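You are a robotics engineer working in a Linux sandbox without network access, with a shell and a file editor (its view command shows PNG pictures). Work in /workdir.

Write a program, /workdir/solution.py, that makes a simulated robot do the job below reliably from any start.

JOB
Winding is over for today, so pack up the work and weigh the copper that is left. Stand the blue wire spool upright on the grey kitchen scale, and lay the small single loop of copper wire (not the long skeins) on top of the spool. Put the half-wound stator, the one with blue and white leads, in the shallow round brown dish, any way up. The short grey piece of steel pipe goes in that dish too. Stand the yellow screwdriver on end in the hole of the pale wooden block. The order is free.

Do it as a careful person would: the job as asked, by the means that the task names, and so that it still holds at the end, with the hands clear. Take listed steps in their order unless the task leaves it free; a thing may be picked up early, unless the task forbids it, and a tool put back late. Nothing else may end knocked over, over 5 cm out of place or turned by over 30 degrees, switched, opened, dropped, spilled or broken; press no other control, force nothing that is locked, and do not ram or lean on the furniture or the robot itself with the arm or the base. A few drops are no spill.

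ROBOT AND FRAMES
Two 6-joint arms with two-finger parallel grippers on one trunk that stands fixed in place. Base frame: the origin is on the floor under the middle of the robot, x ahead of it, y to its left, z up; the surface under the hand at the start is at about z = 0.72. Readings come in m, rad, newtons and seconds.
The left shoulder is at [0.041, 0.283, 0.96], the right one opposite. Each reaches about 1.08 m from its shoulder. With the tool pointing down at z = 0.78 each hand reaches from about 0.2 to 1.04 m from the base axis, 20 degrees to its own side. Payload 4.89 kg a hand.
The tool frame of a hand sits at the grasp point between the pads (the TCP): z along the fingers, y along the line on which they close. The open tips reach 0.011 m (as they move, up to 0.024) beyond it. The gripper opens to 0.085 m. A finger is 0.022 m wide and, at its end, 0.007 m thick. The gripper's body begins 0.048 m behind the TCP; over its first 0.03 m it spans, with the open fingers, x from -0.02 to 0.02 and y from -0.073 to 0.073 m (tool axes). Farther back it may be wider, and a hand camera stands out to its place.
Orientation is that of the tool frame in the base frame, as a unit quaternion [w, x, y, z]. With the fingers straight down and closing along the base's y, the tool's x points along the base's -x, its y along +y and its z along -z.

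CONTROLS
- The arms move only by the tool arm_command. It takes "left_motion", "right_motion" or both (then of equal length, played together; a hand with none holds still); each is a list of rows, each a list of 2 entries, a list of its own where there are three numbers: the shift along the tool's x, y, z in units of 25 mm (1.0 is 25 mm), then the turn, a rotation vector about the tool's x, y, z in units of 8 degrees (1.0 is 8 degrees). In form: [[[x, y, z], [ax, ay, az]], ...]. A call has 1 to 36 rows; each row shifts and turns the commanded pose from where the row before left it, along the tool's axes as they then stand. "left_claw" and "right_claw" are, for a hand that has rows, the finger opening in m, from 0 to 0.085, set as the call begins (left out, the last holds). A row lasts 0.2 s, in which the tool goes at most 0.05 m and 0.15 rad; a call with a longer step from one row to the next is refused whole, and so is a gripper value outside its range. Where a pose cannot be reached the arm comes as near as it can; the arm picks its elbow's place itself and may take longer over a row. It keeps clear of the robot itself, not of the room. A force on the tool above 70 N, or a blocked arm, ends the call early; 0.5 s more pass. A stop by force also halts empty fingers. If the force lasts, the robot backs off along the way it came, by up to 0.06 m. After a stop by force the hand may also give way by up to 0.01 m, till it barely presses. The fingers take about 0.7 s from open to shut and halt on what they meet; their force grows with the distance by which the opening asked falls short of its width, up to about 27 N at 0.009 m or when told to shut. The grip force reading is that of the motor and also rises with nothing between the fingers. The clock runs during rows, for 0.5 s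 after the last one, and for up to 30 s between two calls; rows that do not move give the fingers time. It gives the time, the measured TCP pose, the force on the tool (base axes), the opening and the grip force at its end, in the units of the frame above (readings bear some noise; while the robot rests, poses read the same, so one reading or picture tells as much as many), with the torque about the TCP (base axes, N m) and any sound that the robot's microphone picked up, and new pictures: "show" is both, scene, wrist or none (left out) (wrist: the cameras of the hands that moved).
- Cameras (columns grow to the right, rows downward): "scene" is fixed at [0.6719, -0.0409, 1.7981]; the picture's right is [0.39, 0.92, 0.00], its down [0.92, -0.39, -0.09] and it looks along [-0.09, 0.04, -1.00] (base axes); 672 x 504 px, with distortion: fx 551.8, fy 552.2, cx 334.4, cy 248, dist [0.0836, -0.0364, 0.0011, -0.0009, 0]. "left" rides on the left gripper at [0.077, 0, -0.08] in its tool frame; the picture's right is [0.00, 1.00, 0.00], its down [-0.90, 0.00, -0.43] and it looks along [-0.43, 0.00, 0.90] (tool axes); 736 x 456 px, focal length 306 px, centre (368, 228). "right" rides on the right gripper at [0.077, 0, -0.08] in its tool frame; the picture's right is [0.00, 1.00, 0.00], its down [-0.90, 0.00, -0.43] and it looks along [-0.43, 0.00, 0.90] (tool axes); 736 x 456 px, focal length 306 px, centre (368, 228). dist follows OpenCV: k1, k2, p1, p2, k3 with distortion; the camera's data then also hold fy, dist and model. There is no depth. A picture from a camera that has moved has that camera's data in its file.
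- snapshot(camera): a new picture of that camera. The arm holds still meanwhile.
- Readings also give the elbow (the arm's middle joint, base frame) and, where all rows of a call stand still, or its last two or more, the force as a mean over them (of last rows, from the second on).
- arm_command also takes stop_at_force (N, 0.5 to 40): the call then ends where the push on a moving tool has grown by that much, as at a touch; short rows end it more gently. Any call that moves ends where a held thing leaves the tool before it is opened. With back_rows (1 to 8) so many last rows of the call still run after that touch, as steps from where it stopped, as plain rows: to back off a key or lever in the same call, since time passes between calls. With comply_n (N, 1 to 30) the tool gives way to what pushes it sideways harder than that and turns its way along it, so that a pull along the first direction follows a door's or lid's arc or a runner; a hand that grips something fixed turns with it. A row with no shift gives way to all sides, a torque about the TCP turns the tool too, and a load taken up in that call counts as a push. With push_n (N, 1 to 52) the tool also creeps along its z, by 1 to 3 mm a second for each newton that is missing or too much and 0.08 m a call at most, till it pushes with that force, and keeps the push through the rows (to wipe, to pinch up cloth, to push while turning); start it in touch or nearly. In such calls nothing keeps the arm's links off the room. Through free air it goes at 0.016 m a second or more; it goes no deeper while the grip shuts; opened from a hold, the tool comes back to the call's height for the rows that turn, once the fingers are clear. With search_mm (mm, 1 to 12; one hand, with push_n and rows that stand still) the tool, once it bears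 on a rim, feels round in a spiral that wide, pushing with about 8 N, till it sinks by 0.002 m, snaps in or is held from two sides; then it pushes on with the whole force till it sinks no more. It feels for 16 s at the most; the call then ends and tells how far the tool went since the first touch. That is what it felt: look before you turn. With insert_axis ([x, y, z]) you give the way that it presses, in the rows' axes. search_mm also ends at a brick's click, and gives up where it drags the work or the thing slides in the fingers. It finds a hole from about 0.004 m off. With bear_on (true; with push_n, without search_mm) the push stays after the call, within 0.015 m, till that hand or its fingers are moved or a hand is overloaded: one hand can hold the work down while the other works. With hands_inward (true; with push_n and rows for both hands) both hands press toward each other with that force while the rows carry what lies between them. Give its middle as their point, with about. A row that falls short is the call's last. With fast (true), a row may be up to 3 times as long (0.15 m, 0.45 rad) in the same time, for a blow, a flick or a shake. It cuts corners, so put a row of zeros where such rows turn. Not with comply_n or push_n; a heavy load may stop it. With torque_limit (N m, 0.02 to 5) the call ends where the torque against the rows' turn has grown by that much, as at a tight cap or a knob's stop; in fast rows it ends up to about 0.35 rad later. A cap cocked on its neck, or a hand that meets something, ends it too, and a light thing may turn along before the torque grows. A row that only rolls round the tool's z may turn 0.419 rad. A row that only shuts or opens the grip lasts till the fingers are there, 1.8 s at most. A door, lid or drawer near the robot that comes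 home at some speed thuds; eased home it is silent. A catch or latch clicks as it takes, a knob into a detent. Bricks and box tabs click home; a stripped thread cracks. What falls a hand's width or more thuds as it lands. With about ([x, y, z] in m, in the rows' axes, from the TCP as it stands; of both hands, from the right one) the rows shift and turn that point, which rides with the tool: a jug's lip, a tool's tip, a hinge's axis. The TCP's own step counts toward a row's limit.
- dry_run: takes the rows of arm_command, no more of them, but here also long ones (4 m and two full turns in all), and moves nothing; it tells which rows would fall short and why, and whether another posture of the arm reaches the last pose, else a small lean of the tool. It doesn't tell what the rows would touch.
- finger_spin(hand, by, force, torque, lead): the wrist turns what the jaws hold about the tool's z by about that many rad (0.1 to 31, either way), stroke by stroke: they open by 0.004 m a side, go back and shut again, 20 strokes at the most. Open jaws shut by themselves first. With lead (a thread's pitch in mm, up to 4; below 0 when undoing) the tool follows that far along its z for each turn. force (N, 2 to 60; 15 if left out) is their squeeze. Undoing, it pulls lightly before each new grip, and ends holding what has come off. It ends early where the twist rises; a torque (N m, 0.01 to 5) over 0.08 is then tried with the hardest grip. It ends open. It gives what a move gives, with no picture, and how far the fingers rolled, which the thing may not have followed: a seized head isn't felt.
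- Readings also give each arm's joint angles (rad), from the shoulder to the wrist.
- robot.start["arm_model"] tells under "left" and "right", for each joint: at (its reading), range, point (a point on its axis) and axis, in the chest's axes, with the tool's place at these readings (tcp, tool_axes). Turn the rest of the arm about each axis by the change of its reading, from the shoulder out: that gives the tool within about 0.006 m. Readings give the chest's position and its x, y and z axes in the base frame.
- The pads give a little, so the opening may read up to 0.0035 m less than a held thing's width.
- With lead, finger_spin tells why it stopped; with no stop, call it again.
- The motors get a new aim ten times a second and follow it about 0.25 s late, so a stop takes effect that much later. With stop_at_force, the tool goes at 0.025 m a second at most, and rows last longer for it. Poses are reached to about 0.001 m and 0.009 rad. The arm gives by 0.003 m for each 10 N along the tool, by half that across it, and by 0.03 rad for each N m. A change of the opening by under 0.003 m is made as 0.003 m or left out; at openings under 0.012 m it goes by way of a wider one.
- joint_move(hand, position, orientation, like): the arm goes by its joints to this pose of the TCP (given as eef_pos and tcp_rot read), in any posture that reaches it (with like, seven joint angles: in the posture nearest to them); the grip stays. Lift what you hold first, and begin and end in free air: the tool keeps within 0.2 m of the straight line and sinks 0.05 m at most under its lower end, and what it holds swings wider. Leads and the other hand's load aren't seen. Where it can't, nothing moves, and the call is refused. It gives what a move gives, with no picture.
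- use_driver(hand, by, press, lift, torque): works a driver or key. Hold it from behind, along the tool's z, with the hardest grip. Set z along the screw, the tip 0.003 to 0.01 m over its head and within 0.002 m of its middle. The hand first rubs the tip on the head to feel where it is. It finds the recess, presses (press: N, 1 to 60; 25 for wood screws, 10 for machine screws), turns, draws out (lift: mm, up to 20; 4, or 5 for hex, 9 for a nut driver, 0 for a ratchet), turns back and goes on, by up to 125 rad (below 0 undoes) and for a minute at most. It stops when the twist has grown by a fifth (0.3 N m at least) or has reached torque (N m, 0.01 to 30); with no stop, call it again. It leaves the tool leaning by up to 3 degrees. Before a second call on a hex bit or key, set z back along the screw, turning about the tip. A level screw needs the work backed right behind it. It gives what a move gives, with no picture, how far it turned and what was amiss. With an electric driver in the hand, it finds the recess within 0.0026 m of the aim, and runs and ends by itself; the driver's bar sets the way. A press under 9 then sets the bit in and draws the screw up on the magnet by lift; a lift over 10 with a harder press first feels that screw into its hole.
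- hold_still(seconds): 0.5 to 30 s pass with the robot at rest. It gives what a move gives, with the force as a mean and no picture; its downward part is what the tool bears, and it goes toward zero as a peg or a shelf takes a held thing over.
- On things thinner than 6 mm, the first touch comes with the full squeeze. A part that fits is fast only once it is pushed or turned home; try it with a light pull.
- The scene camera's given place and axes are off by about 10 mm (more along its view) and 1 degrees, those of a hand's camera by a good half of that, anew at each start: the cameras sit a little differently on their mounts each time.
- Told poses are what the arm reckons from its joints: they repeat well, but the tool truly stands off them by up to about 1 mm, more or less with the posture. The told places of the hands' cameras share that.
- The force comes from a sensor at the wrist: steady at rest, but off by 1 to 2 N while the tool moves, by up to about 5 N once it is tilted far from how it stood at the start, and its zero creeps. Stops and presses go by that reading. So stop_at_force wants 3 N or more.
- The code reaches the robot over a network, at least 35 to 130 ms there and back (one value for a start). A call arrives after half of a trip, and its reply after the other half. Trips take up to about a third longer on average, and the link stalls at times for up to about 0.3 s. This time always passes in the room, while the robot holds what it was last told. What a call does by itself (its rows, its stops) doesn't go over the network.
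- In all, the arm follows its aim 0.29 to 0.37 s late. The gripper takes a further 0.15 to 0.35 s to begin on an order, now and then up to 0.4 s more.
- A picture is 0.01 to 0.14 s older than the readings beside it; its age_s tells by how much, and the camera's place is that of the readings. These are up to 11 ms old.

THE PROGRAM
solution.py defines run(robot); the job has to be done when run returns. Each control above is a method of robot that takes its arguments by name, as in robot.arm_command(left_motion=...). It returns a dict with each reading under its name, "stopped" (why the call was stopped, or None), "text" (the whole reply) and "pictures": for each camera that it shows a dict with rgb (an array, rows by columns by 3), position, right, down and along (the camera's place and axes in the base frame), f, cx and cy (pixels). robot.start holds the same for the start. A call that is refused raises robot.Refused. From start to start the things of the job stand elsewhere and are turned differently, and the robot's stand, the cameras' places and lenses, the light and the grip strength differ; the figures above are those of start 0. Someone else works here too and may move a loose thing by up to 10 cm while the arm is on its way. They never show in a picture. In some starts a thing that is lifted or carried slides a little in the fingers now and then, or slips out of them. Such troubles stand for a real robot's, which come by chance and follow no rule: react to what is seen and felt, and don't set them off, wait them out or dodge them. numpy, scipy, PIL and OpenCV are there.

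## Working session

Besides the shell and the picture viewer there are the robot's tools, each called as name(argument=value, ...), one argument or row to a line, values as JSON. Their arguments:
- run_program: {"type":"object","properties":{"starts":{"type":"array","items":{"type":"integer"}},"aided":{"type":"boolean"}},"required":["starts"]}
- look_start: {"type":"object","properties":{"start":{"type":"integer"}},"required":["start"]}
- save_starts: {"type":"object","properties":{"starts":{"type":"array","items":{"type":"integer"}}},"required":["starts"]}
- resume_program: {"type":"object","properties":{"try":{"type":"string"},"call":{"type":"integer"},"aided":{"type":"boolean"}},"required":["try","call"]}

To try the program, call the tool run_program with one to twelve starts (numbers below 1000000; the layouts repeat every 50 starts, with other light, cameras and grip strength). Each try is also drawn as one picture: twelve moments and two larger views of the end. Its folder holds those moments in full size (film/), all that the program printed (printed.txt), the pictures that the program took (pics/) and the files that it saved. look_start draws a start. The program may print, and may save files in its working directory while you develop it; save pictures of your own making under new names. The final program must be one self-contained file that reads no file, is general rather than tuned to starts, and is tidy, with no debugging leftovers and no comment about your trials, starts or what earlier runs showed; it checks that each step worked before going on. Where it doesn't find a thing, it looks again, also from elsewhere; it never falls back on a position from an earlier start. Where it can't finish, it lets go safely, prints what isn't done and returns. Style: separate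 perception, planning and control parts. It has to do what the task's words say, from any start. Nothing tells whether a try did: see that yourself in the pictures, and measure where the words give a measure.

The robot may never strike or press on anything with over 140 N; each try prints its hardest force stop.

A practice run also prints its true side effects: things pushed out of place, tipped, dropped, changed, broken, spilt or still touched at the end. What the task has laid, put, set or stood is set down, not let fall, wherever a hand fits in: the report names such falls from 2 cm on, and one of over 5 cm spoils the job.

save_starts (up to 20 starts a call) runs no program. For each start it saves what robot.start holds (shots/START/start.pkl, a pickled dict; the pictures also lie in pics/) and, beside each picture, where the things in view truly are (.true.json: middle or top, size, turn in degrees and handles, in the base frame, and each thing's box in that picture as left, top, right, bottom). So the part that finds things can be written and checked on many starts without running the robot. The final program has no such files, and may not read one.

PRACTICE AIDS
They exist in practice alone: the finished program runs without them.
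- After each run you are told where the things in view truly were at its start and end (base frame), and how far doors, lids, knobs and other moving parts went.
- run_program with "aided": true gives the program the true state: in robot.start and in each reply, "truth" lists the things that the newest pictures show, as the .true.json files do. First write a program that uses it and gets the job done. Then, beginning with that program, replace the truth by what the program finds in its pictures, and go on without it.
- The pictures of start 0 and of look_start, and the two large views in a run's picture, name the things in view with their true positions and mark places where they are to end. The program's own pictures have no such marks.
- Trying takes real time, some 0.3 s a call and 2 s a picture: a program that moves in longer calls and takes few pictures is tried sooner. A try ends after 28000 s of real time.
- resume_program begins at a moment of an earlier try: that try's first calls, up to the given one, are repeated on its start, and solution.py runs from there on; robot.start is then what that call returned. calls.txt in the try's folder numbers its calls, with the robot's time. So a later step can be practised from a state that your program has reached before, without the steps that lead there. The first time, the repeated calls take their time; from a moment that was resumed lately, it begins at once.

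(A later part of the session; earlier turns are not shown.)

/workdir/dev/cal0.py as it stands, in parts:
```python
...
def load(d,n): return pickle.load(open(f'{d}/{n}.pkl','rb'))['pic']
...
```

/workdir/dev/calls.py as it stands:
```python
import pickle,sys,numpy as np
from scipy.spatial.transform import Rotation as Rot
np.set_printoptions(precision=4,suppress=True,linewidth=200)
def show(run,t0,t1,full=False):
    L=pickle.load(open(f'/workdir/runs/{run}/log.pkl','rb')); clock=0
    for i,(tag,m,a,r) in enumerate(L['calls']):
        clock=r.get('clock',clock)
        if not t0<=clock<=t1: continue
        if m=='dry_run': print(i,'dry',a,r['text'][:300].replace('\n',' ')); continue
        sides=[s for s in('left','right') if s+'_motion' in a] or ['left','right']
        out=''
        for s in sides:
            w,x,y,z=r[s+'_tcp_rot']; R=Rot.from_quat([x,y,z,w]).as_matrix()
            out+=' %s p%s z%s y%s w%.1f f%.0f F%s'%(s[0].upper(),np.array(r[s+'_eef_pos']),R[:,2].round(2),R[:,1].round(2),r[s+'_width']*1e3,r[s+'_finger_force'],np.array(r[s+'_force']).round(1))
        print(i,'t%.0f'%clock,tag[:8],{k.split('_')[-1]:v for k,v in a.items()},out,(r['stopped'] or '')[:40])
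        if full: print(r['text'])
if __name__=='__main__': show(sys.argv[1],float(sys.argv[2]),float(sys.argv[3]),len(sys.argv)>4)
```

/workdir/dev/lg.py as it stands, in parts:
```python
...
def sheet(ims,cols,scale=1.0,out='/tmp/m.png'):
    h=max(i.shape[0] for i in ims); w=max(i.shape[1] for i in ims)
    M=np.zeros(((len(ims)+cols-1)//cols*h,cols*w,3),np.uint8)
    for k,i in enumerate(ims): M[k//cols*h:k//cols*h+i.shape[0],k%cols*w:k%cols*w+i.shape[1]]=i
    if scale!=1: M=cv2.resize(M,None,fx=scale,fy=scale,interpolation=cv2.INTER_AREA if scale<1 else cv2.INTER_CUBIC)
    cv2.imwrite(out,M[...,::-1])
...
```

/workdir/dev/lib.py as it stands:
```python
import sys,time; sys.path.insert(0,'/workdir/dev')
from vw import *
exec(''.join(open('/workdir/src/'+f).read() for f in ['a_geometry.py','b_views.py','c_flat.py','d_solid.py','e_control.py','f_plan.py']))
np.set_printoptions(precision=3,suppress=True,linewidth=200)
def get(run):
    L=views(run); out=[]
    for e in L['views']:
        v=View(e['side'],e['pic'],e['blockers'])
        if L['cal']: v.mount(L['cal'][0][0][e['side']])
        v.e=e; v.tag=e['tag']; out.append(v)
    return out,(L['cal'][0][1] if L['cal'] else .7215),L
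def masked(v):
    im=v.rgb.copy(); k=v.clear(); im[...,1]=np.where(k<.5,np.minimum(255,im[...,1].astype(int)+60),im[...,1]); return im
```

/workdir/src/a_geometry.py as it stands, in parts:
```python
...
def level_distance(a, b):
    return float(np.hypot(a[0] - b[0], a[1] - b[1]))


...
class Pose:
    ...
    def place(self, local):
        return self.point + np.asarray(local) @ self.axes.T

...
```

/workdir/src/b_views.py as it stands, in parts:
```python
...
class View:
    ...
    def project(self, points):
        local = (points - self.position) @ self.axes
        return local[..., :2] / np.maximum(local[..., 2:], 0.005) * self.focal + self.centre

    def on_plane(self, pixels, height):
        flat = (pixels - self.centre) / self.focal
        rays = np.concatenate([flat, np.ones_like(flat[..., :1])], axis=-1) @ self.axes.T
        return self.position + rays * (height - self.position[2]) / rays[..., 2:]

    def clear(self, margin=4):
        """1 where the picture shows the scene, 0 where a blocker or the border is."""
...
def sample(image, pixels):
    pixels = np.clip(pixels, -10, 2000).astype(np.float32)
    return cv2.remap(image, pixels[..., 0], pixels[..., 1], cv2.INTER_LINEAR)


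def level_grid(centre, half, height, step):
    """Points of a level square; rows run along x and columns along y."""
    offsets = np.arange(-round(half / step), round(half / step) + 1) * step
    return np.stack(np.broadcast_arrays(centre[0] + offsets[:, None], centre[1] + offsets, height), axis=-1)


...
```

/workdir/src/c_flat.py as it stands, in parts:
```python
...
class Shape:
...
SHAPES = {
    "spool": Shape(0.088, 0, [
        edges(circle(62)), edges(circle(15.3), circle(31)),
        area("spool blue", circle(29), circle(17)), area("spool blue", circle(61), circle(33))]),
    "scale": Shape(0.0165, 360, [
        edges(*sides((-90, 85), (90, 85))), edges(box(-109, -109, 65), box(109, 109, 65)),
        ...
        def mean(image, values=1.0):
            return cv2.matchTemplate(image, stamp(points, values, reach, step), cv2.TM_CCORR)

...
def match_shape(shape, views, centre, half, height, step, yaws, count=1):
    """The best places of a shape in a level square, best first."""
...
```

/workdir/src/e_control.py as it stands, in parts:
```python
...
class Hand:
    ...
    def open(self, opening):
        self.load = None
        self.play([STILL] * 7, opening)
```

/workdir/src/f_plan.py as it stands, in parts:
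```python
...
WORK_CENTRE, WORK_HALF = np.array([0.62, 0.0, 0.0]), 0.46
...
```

View /tmp/m.png

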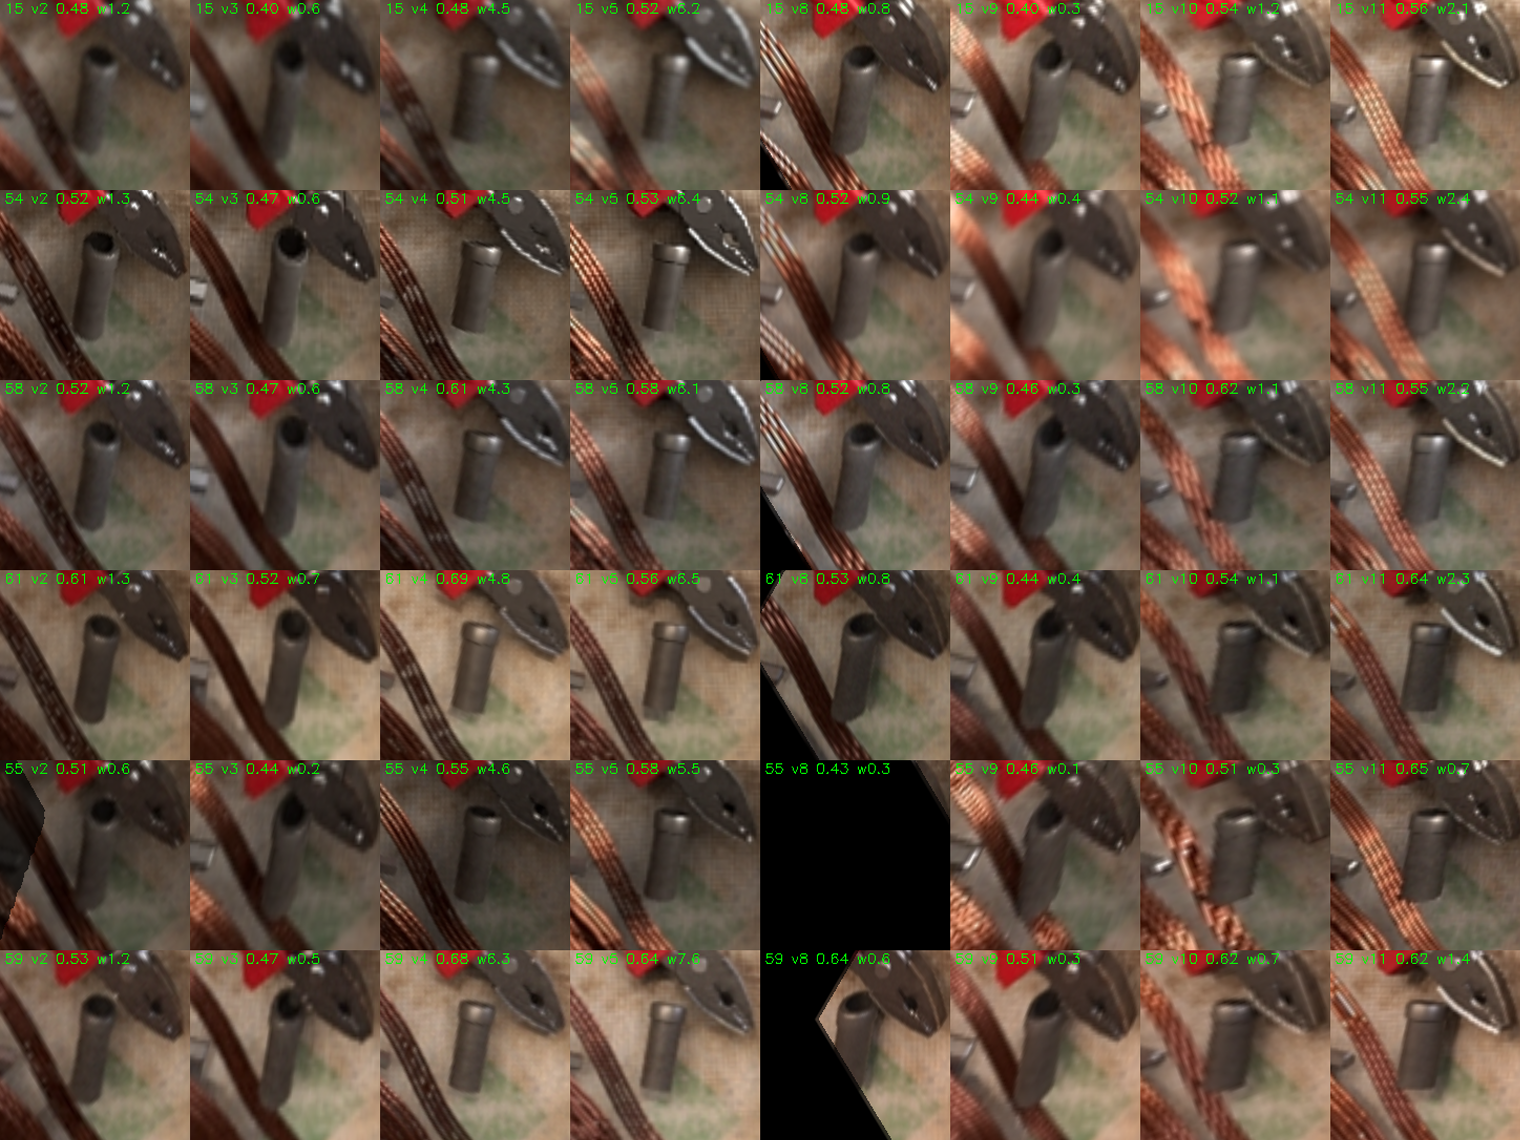

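```bash
cd /workdir; cat > dev/p2.py <<'EOF'
# collects pipe candidates with oriented fused patches
import sys,glob,os; sys.path.insert(0,'dev')
from lib import *
def sets(V):
    i=0
    while i<len(V):
        t=V[i].tag
        if t=='survey':
            n=12 if i+11<len(V) and all(v.tag=='survey' for v in V[i:i+12]) else 6
        elif t.startswith('ex_'): n=3
        else: n=1
        yield t,V[i:i+n]; i+=n
def support(tr,p,z):
    d=tr.get('ceiling fan cover')
    return z+0.007 if d and np.linalg.norm(np.array(d['centre'][:2])-p[:2])<0.09 else z
out=[]
runs=sys.argv[2:]
for run in runs:
    V,z,L=get(run); ns=0; last=None; cnt={}
    for tag,vs in sets(V):
        cnt[tag]=cnt.get(tag,0)+1
        if tag not in('survey','ex_pipe','st_pipe','ex_screwdriver','ex_loop','ex_stator','ex_dish') or cnt[tag]>(2 if tag!='ex_pipe' else 9): continue
        tr=vs[-1].e['truth']; t=np.array(tr['pipe drift']['centre']); yaw=tr['pipe drift'].get('turned',tr['pipe drift'].get('yaw',0))
        if tag=='survey': c,half,n=WORK_CENTRE,WORK_HALF,25
        else: c,half,n=vs[len(vs)//2].on_plane(vs[0].centre-[0,75],z),0.125,6
        if np.hypot(*c[:2])>1.05: continue
        sup=support(tr,c,z) if tag!='survey' else z
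        sh=SHAPES['pipe']; cand=match_shape(sh,vs,c,half,sup+sh.rise,0.0015,np.arange(0,360,10),n)
        cand=[q for q in cand if np.hypot(*q.point[:2])<1.02 and level_distance(q.point,t)>0.022]
        items=[(0,q) for q in cand]
        if np.abs(t-c)[:2].max()<half-0.01 and not(tag in('ex_stator','survey') and t[0]<0.6):
            q=match_shape(sh,vs,t,0.003,support(tr,t,z)+sh.rise,0.001,[yaw+k+d for k in(0,180) for d in(-4,0,4)])[0]; items.append((1,q))
        for lab_,q in items:
            if not lab_: q=match_shape(sh,vs,q.point,0.003,q.point[2],0.001,q.yaw+np.array([-5,0,5]))[0]
            g=q.place(level_grid([0,0],0.042,0,0.001)); P=[];W=[];K=[]
            for v in vs:
                d=v.position-q.point; w=(d[2]/np.linalg.norm(d))**6/(d@d); px=v.project(g); k=sample(v.clear(),px)
                if w*k.mean()>0.1: P.append(sample(cv2.GaussianBlur(v.rgb,(0,0),0.6),px)); W.append(w); K.append(k>.99)
            out.append(dict(run=run,tag=tag,n=cnt[tag],y=lab_,score=q.score,p=q.point,rel=q.point-t,P=P,W=W,K=K))
    print(run,len(out),flush=True)
pickle.dump(out,open(sys.argv[1],'wb'))
EOF
python3 -c "
import pickle;L=pickle.load(open('runs/025_start56/log.pkl','rb'));print(L['views'][14]['truth']['pipe drift'])"
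(OMP_NUM_THREADS=1 python3 dev/p2.py /tmp/pa.pkl 025_start{15,17,54,55,58,64} 021_start0 > /tmp/pa.log 2>&1 &) ; OMP_NUM_THREADS=1 timeout 570 python3 dev/p2.py /tmp/pb.pkl 025_start{52,53,56,59,61,72} 024_start1; cat /tmp/pa.log
```

```text
{'name': 'pipe drift', 'centre': [0.792, -0.119, 0.729], 'size': [0.04, 0.017, 0.017], 'yaw': -9.0, 'tilt': 22, 'foot_top_z': [0.718, 0.741]}
025_start52 93
025_start53 182
025_start56 252
025_start59 323
025_start61 390
025_start72 458
024_start1 568
025_start15 84
025_start17 223
025_start54 318
025_start55 422
025_start58 554
```

```bash
cd /workdir; for s in 15 52 72; do python3 - <<EOF
import pickle
L=pickle.load(open('runs/025_start$s/log.pkl','rb'))
C=L['calls']; i=[k for k,c in enumerate(C) if 0.011<c[3].get('left_width',1)<0.0135][0]
print($s,C[i][3]['clock'])
import sys; sys.path.insert(0,'dev'); import calls
calls.show('025_start$s',C[i][3]['clock']-0.1,C[i+5][3]['clock'])
EOF
done 2>&1 | cut -c1-230; python3 dev/calls.py 025_start55 229 262 | grep dry | cut -c1-260 | sed -n '1~2p'
```

```text
15 249.9
96 t250 start {'motion': 8, 'claw': 0.0}  L p[0.8348 0.0962 0.8206] z[-0.3  -0.29 -0.91] y[-0.91  0.36  0.19] w12.8 f22 F[0.1 0.6 0.2] 
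97 t255 start {'motion': 24}  L p[0.8026 0.067  0.8509] z[-0.  0. -1.] y[-0.94  0.33  0.  ] w12.8 f22 F[  0.   -0.1 -11. ] 
98 t262 start {'motion': 12, 'force': 7}  L p[0.6832 0.0539 0.8848] z[-0.  0. -1.] y[-0.94  0.33  0.  ] w13.1 f0 F[-0.5 -0.1  0. ] stopped in row 5 (left hand): the force 
99 t266 start {'motion': 15}  L p[0.8344 0.0965 0.8346] z[-0.31 -0.29 -0.91] y[-0.91  0.36  0.19] w0.0 f18 F[ 0.9  0.7 -0.3] 
100 t269 start {'motion': 7, 'claw': 0.05}  L p[0.8344 0.0966 0.8348] z[-0.31 -0.29 -0.91] y[-0.91  0.36  0.19] w49.6 f0 F[ 0.6  0.7 -0.1] 
101 t271 start {'motion': 4}  L p[0.8494 0.1111 0.8803] z[-0.31 -0.29 -0.91] y[-0.91  0.36  0.19] w49.6 f0 F[ 0.7  0.4 -0.2] 
52 197.4
51 t197 start {'motion': 8, 'claw': 0.0}  L p[0.8825 0.0951 0.8227] z[ 0.  0. -1.] y[-0.68  0.73 -0.  ] w12.7 f29 F[ 0.6 -0.9  0.6] 
52 t203 start {'motion': 24}  L p[0.8498 0.065  0.8521] z[ 0.3   0.29 -0.91] y[-0.69  0.73  0.  ] w12.7 f30 F[  1.4  -0.4 -10.6] 
53 t204 start {'motion': 12, 'force': 7}  L p[0.8503 0.0649 0.8633] z[ 0.3   0.29 -0.91] y[-0.69  0.73  0.  ] w14.0 f0 F[ 1.8  0.1 -0.1] stopped in row 1 (left hand): the force 
54 t207 start {'motion': 12}  L p[0.8823 0.0942 0.834 ] z[-0.  0. -1.] y[-0.68  0.73  0.  ] w0.0 f24 F[ 0.7 -0.2 -0.8] 
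55 t210 start {'motion': 7, 'claw': 0.05}  L p[0.8825 0.0941 0.8339] z[-0.  0. -1.] y[-0.68  0.73  0.  ] w50.4 f0 F[ 0.5  0.2 -0.1] 
56 t211 start {'motion': 4}  L p[0.8825 0.0941 0.8837] z[-0.  0. -1.] y[-0.68  0.73  0.  ] w50.4 f0 F[-0.1  0.9  1. ] 
72 210.6
50 t211 start {'motion': 8, 'claw': 0.0}  L p[0.8328 0.0436 0.8219] z[-0.15 -0.15 -0.98] y[-0.69  0.73 -0.  ] w12.9 f42 F[-0.8  0.8  0.5] 
51 t216 start {'motion': 24}  L p[0.801  0.0138 0.8518] z[ 0.15  0.14 -0.98] y[-0.69  0.73 -0.  ] w12.9 f42 F[  0.4  -0.9 -10.3] 
52 t223 start {'motion': 12, 'force': 7}  L p[0.6792 0.0027 0.8847] z[ 0.16  0.14 -0.98] y[-0.69  0.73 -0.  ] w13.3 f0 F[ 0.4 -1.3  0.6] stopped in row 5 (left hand): the force 
53 t227 start {'motion': 15}  L p[0.8328 0.0442 0.836 ] z[-0.15 -0.15 -0.98] y[-0.69  0.72  0.  ] w0.0 f34 F[0.2 0.1 0.1] 
54 t230 start {'motion': 7, 'claw': 0.05}  L p[0.8328 0.0442 0.836 ] z[-0.15 -0.15 -0.98] y[-0.69  0.72  0.  ] w49.7 f0 F[0.2 0.1 0.2] 
55 t232 start {'motion': 4}  L p[0.8402 0.051  0.8845] z[-0.15 -0.15 -0.98] y[-0.69  0.72  0.  ] w49.7 f0 F[ 0.3 -0.1  0. ] 
63 dry {'left_motion': 11} left hand would fall short: row 1, 2, 3, 4, 5, 6 (row 1: joint 3 at its end (1 is at the shoulder); short by 0.035 m and 0.384 rad; another posture of the arm reaches the last pose)
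65 dry {'left_motion': 11} left hand would fall short: row 1, 2, 3, 4, 5, 6 (row 1: joint 3 at its end (1 is at the shoulder); short by 0.032 m and 0.332 rad; another posture of the arm reaches the last pose)
67 dry {'left_motion': 10} left hand would fall short: row 1, 2, 3, 4, 5 (row 1: joint 3 at its end (1 is at the shoulder); short by 0.044 m and 0.279 rad; another posture of the arm reaches the last pose)
69 dry {'left_motion': 13} left hand would fall short: row 3, 4, 5, 6, 7, 8 (row 3: joint 3 at its end (1 is at the shoulder); short by 0.004 m and 0.07 rad; another posture of the arm reaches the last pose)
71 dry {'left_motion': 13} left hand would fall short: row 1, 2, 3, 4, 5, 6, 7, 8, 9 (row 1: joint 3 at its end (1 is at the shoulder); short by 0.007 m and 0.14 rad; another posture of the arm reaches the last pose)
73 dry {'left_motion': 14} left hand would fall short: row 5, 6, 7, 8, 9 (row 5: joint 3 at its end (1 is at the shoulder); short by 0.017 m and 0.401 rad; another posture of the arm reaches the last pose)
76 dry {'right_motion': 14} right hand would fall short: row 5, 6, 7, 8, 9 (row 5: joint 3 at its end (1 is at the shoulder); short by 0.037 m and 0.07 rad; another posture of the arm reaches the last pose)
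78 dry {'right_motion': 14} right hand would fall short: row 6, 7, 8 (row 6: joint 3 at its end (1 is at the shoulder); short by 0.061 m and 0.122 rad; another posture of the arm reaches the last pose)
80 dry {'right_motion': 14} right hand would fall short: row 6, 7, 8, 9 (row 6: joint 3 at its end (1 is at the shoulder); short by 0.085 m and 0.105 rad; another posture of the arm reaches the last pose)
82 dry {'right_motion': 14} right hand would fall short: row 5, 6, 7, 8, 9 (row 5: joint 3 at its end (1 is at the shoulder); short by 0.028 m and 0.07 rad; another posture of the arm reaches the last pose)
84 dry {'right_motion': 14} right hand would fall short: row 6, 7, 8 (row 6: joint 3 at its end (1 is at the shoulder); short by 0.068 m and 0.192 rad; another posture of the arm reaches the last pose)
86 dry {'right_motion': 14} right hand would fall short: row 6, 7, 8, 9 (row 6: joint 3 at its end (1 is at the shoulder); short by 0.084 m and 0.297 rad; another posture of the arm reaches the last pose)
```

```bash
cd /workdir; for s in 17 55 53; do python3 - <<EOF
import pickle
L=pickle.load(open('runs/025_start$s/log.pkl','rb'))
C=L['calls']; i=[k for k,c in enumerate(C) if c[2].get('left_claw')==0.033][0]
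print($s,[(round(c[3]['clock']),round(c[3]['left_eef_pos'][2],3),round(c[3]['left_width']*1e3,1),c[3]['left_finger_force']) for c in C[i-5:i+7] if 'clock' in c[3] and 'left_width' in c[3]])
EOF
done; python3 - <<'EOF'
import sys; sys.path.insert(0,'dev')
from lib import *
ims=[]
for s,name,tag,after in ((17,'small copper coil','ex_loop',700),(55,'small copper coil','ex_loop',690),(53,'small copper coil','ex_loop',440),(52,'half-wound stator','ex_stator',215),(15,'half-wound stator','ex_stator',275),(15,'blue wire spool','ex_spool',440)):
    V,z,L=get('025_start%d'%s)
    I=[i for i,v in enumerate(V) if v.tag==tag and v.e['clock']>after]
    best=min(I[1::3],key=lambda i:np.linalg.norm(V[i].position[:2]-np.array(V[i].e['truth'][name]['centre'][:2]))+0.0002*V[i].e['clock'])
    t=V[best].e['truth'][name]; print(s,t,[ (n,[round(r[0],2) for r in res]) for n,h,i,res in L['finds'] if i==best+2])
    for i in (best-1,best):
        v=V[i]; u,w=v.project(np.array(t['centre'])).astype(int); R=70 if 'coil' in name else 110
        im=cv2.copyMakeBorder(v.rgb,200,200,200,200,0)[w+200-R:w+200+R,u+200-R:u+200+R]; ims.append(lab(cv2.resize(im,(380,380),interpolation=cv2.INTER_CUBIC),str(s)))
sheet(ims,4,1.0)
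EOF
```

```text
17 [(696, 0.741, 63.9, 0.3), (698, 0.742, 58.1, 0.0), (700, 0.743, 52.0, 0.1), (701, 0.745, 45.2, 0.8), (702, 0.745, 39.4, 1.3), (704, 0.746, 33.3, 2.1), (706, 0.746, 33.3, 1.8), (708, 0.766, 32.6, 1.4), (710, 0.765, 32.6, 1.5), (728, 0.87, 32.3, 0.1), (730, 0.85, 32.3, 0.1), (733, 0.85, 64.3, 0.1)]
55 [(647, 0.74, 64.5, 0.5), (649, 0.741, 57.9, 0.1), (650, 0.743, 51.9, 0.1), (652, 0.744, 45.6, 1.4), (653, 0.745, 38.1, 1.8), (655, 0.745, 32.7, 1.6), (657, 0.745, 32.7, 1.5), (659, 0.764, 32.7, 1.2), (660, 0.764, 32.7, 2.2), (680, 0.896, 32.4, 0.1), (684, 0.849, 32.4, 0.1), (686, 0.849, 64.5, 0.0)]
53 [(428, 0.74, 64.0, 0.0), (430, 0.742, 57.2, 0.0), (432, 0.743, 51.1, 0.2), (433, 0.744, 45.6, 0.5), (436, 0.745, 39.1, 1.0), (438, 0.746, 33.3, 1.2), (440, 0.746, 33.3, 1.1), (442, 0.765, 32.9, 0.0), (444, 0.765, 32.9, 0.1), (445, 0.746, 32.9, 0.2), (446, 0.745, 32.9, 0.0), (449, 0.745, 64.0, 0.1)]
17 {'name': 'small copper coil', 'centre': [0.738, 0.083, 0.724], 'corners': [[0.781, 0.079, 0.723], [0.716, 0.114, 0.723], [0.705, 0.075, 0.723], [0.776, 0.061, 0.723]], 'top_z': 0.728} [('loop', [0.54, 0.32, 0.31, 0.26])]
55 {'name': 'small copper coil', 'centre': [0.755, 0.032, 0.723], 'corners': [[0.798, 0.033, 0.723], [0.729, 0.061, 0.723], [0.722, 0.021, 0.723], [0.795, 0.015, 0.723]], 'top_z': 0.726} [('loop', [0.56, 0.34, 0.34, 0.26])]
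53 {'name': 'small copper coil', 'centre': [0.766, 0.054, 0.723], 'corners': [[0.807, 0.05, 0.723], [0.804, 0.067, 0.723], [0.731, 0.066, 0.725], [0.744, 0.028, 0.724]], 'top_z': 0.726} [('loop', [0.6, 0.4, 0.34, 0.28])]
52 {'name': 'half-wound stator', 'centre': [0.866, 0.046, 0.779], 'size': [0.102, 0.102, 0.12], 'yaw': -95.0, 'tilt': 21, 'foot_top_z': [0.698, 0.86]} [('stator', [0.42, 0.29])]
15 {'name': 'half-wound stator', 'centre': [0.687, 0.031, 0.779], 'size': [0.102, 0.102, 0.12], 'yaw': -101.0, 'tilt': 21, 'foot_top_z': [0.698, 0.86]} [('stator', [0.62, 0.24])]
15 {'name': 'blue wire spool', 'centre': [0.561, 0.278, 0.775], 'size': [0.125, 0.125, 0.088], 'yaw': 118.0, 'tilt': 10, 'foot_top_z': [0.717, 0.832]} [('spool', [0.42, 0.33, 0.29, 0.29]), ('spool', [0.6, 0.35, 0.34, 0.34])]
```

View /tmp/m.png

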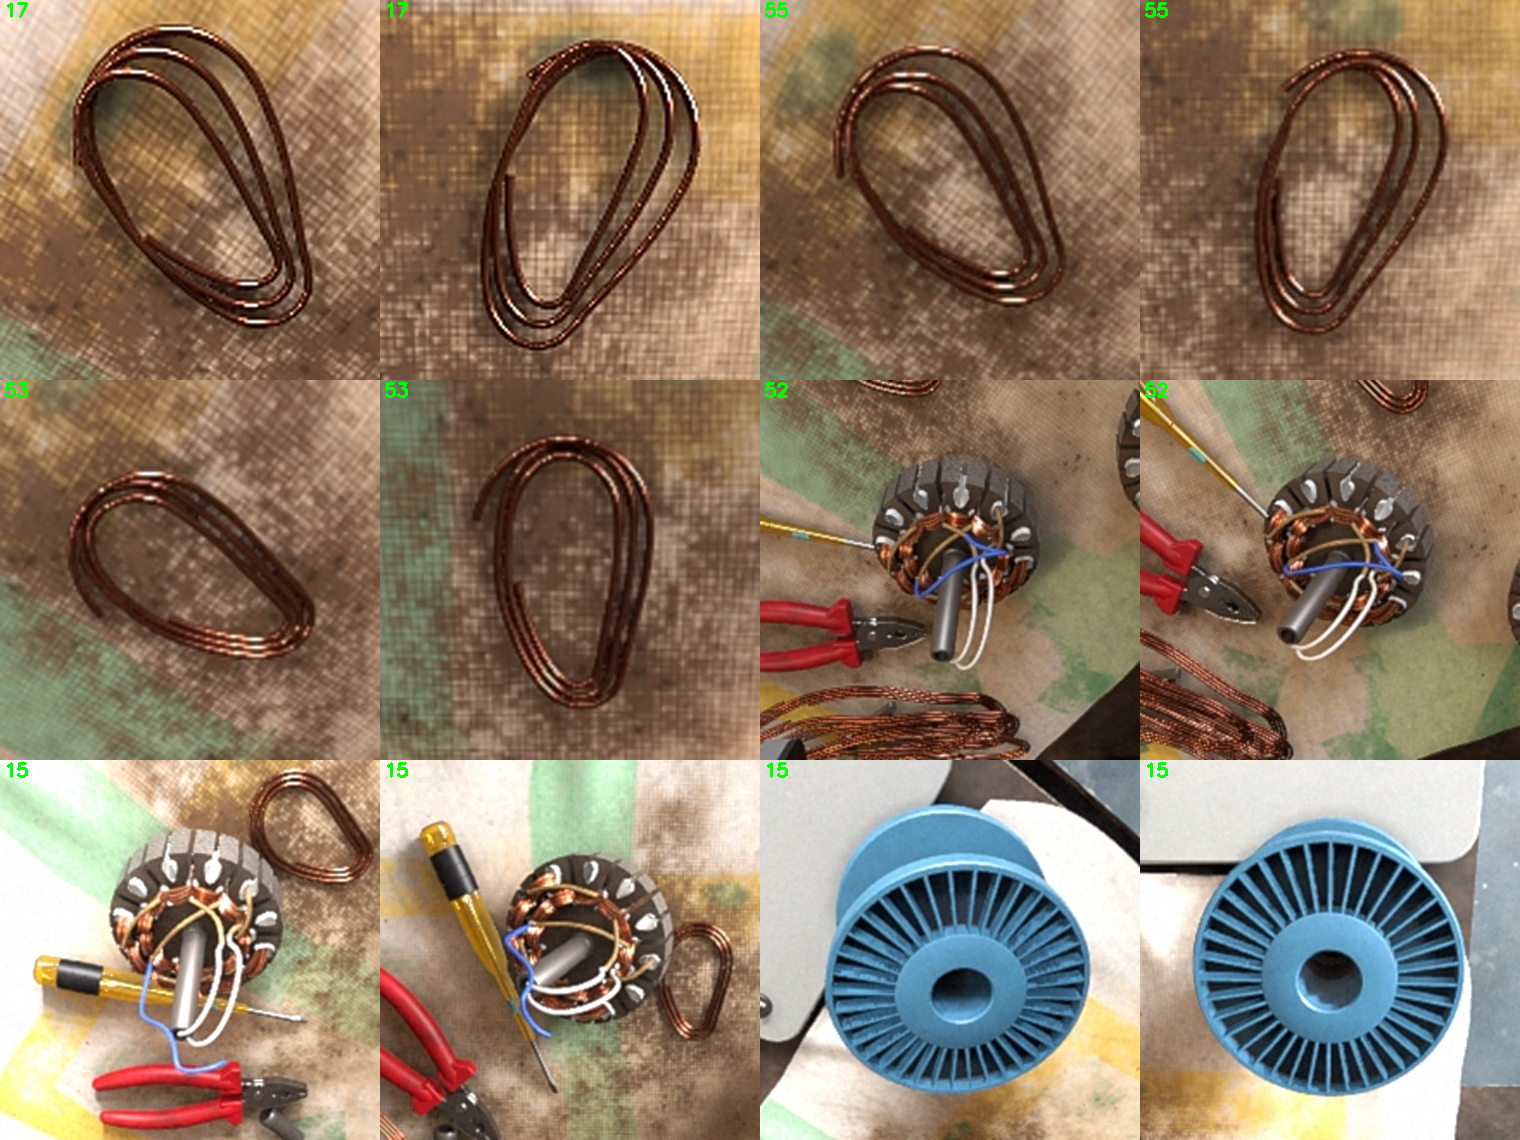

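```bash
cd /workdir; ls; ls dev src; wc -l src/*
```

```text
dev
pics
runs
shots
solution.py
src
start0
dev:
base.py
cal0.py
calls.py
e1.py
e10.py
e11.py
e12.py
e13.py
e14.py
e15.py
e16.py
e17.py
e18.py
e2.py
e3.py
e4.py
e5.py
e6.py
e7.py
e8.py
e9.py
h.py
h2.py
lg.py
lib.py
meas.py
meas2.py
mk.sh
mont.py
p0.py
p1.py
p2.py
t0.py
t1.py
t10.py
t11.py
t2.py
t3.py
t4.py
t5.py
t6.py
t7.py
t8.py
t9.py
tab.py
tab2.py
v1.py
v2.py
v3.py
v4.py
vw.py
x_loop.py
z_log.py

src:
a_geometry.py
b_views.py
c_flat.py
d_solid.py
e_control.py
f_plan.py
  129 src/a_geometry.py
  110 src/b_views.py
  230 src/c_flat.py
  196 src/d_solid.py
  138 src/e_control.py
  580 src/f_plan.py
 1383 total
```

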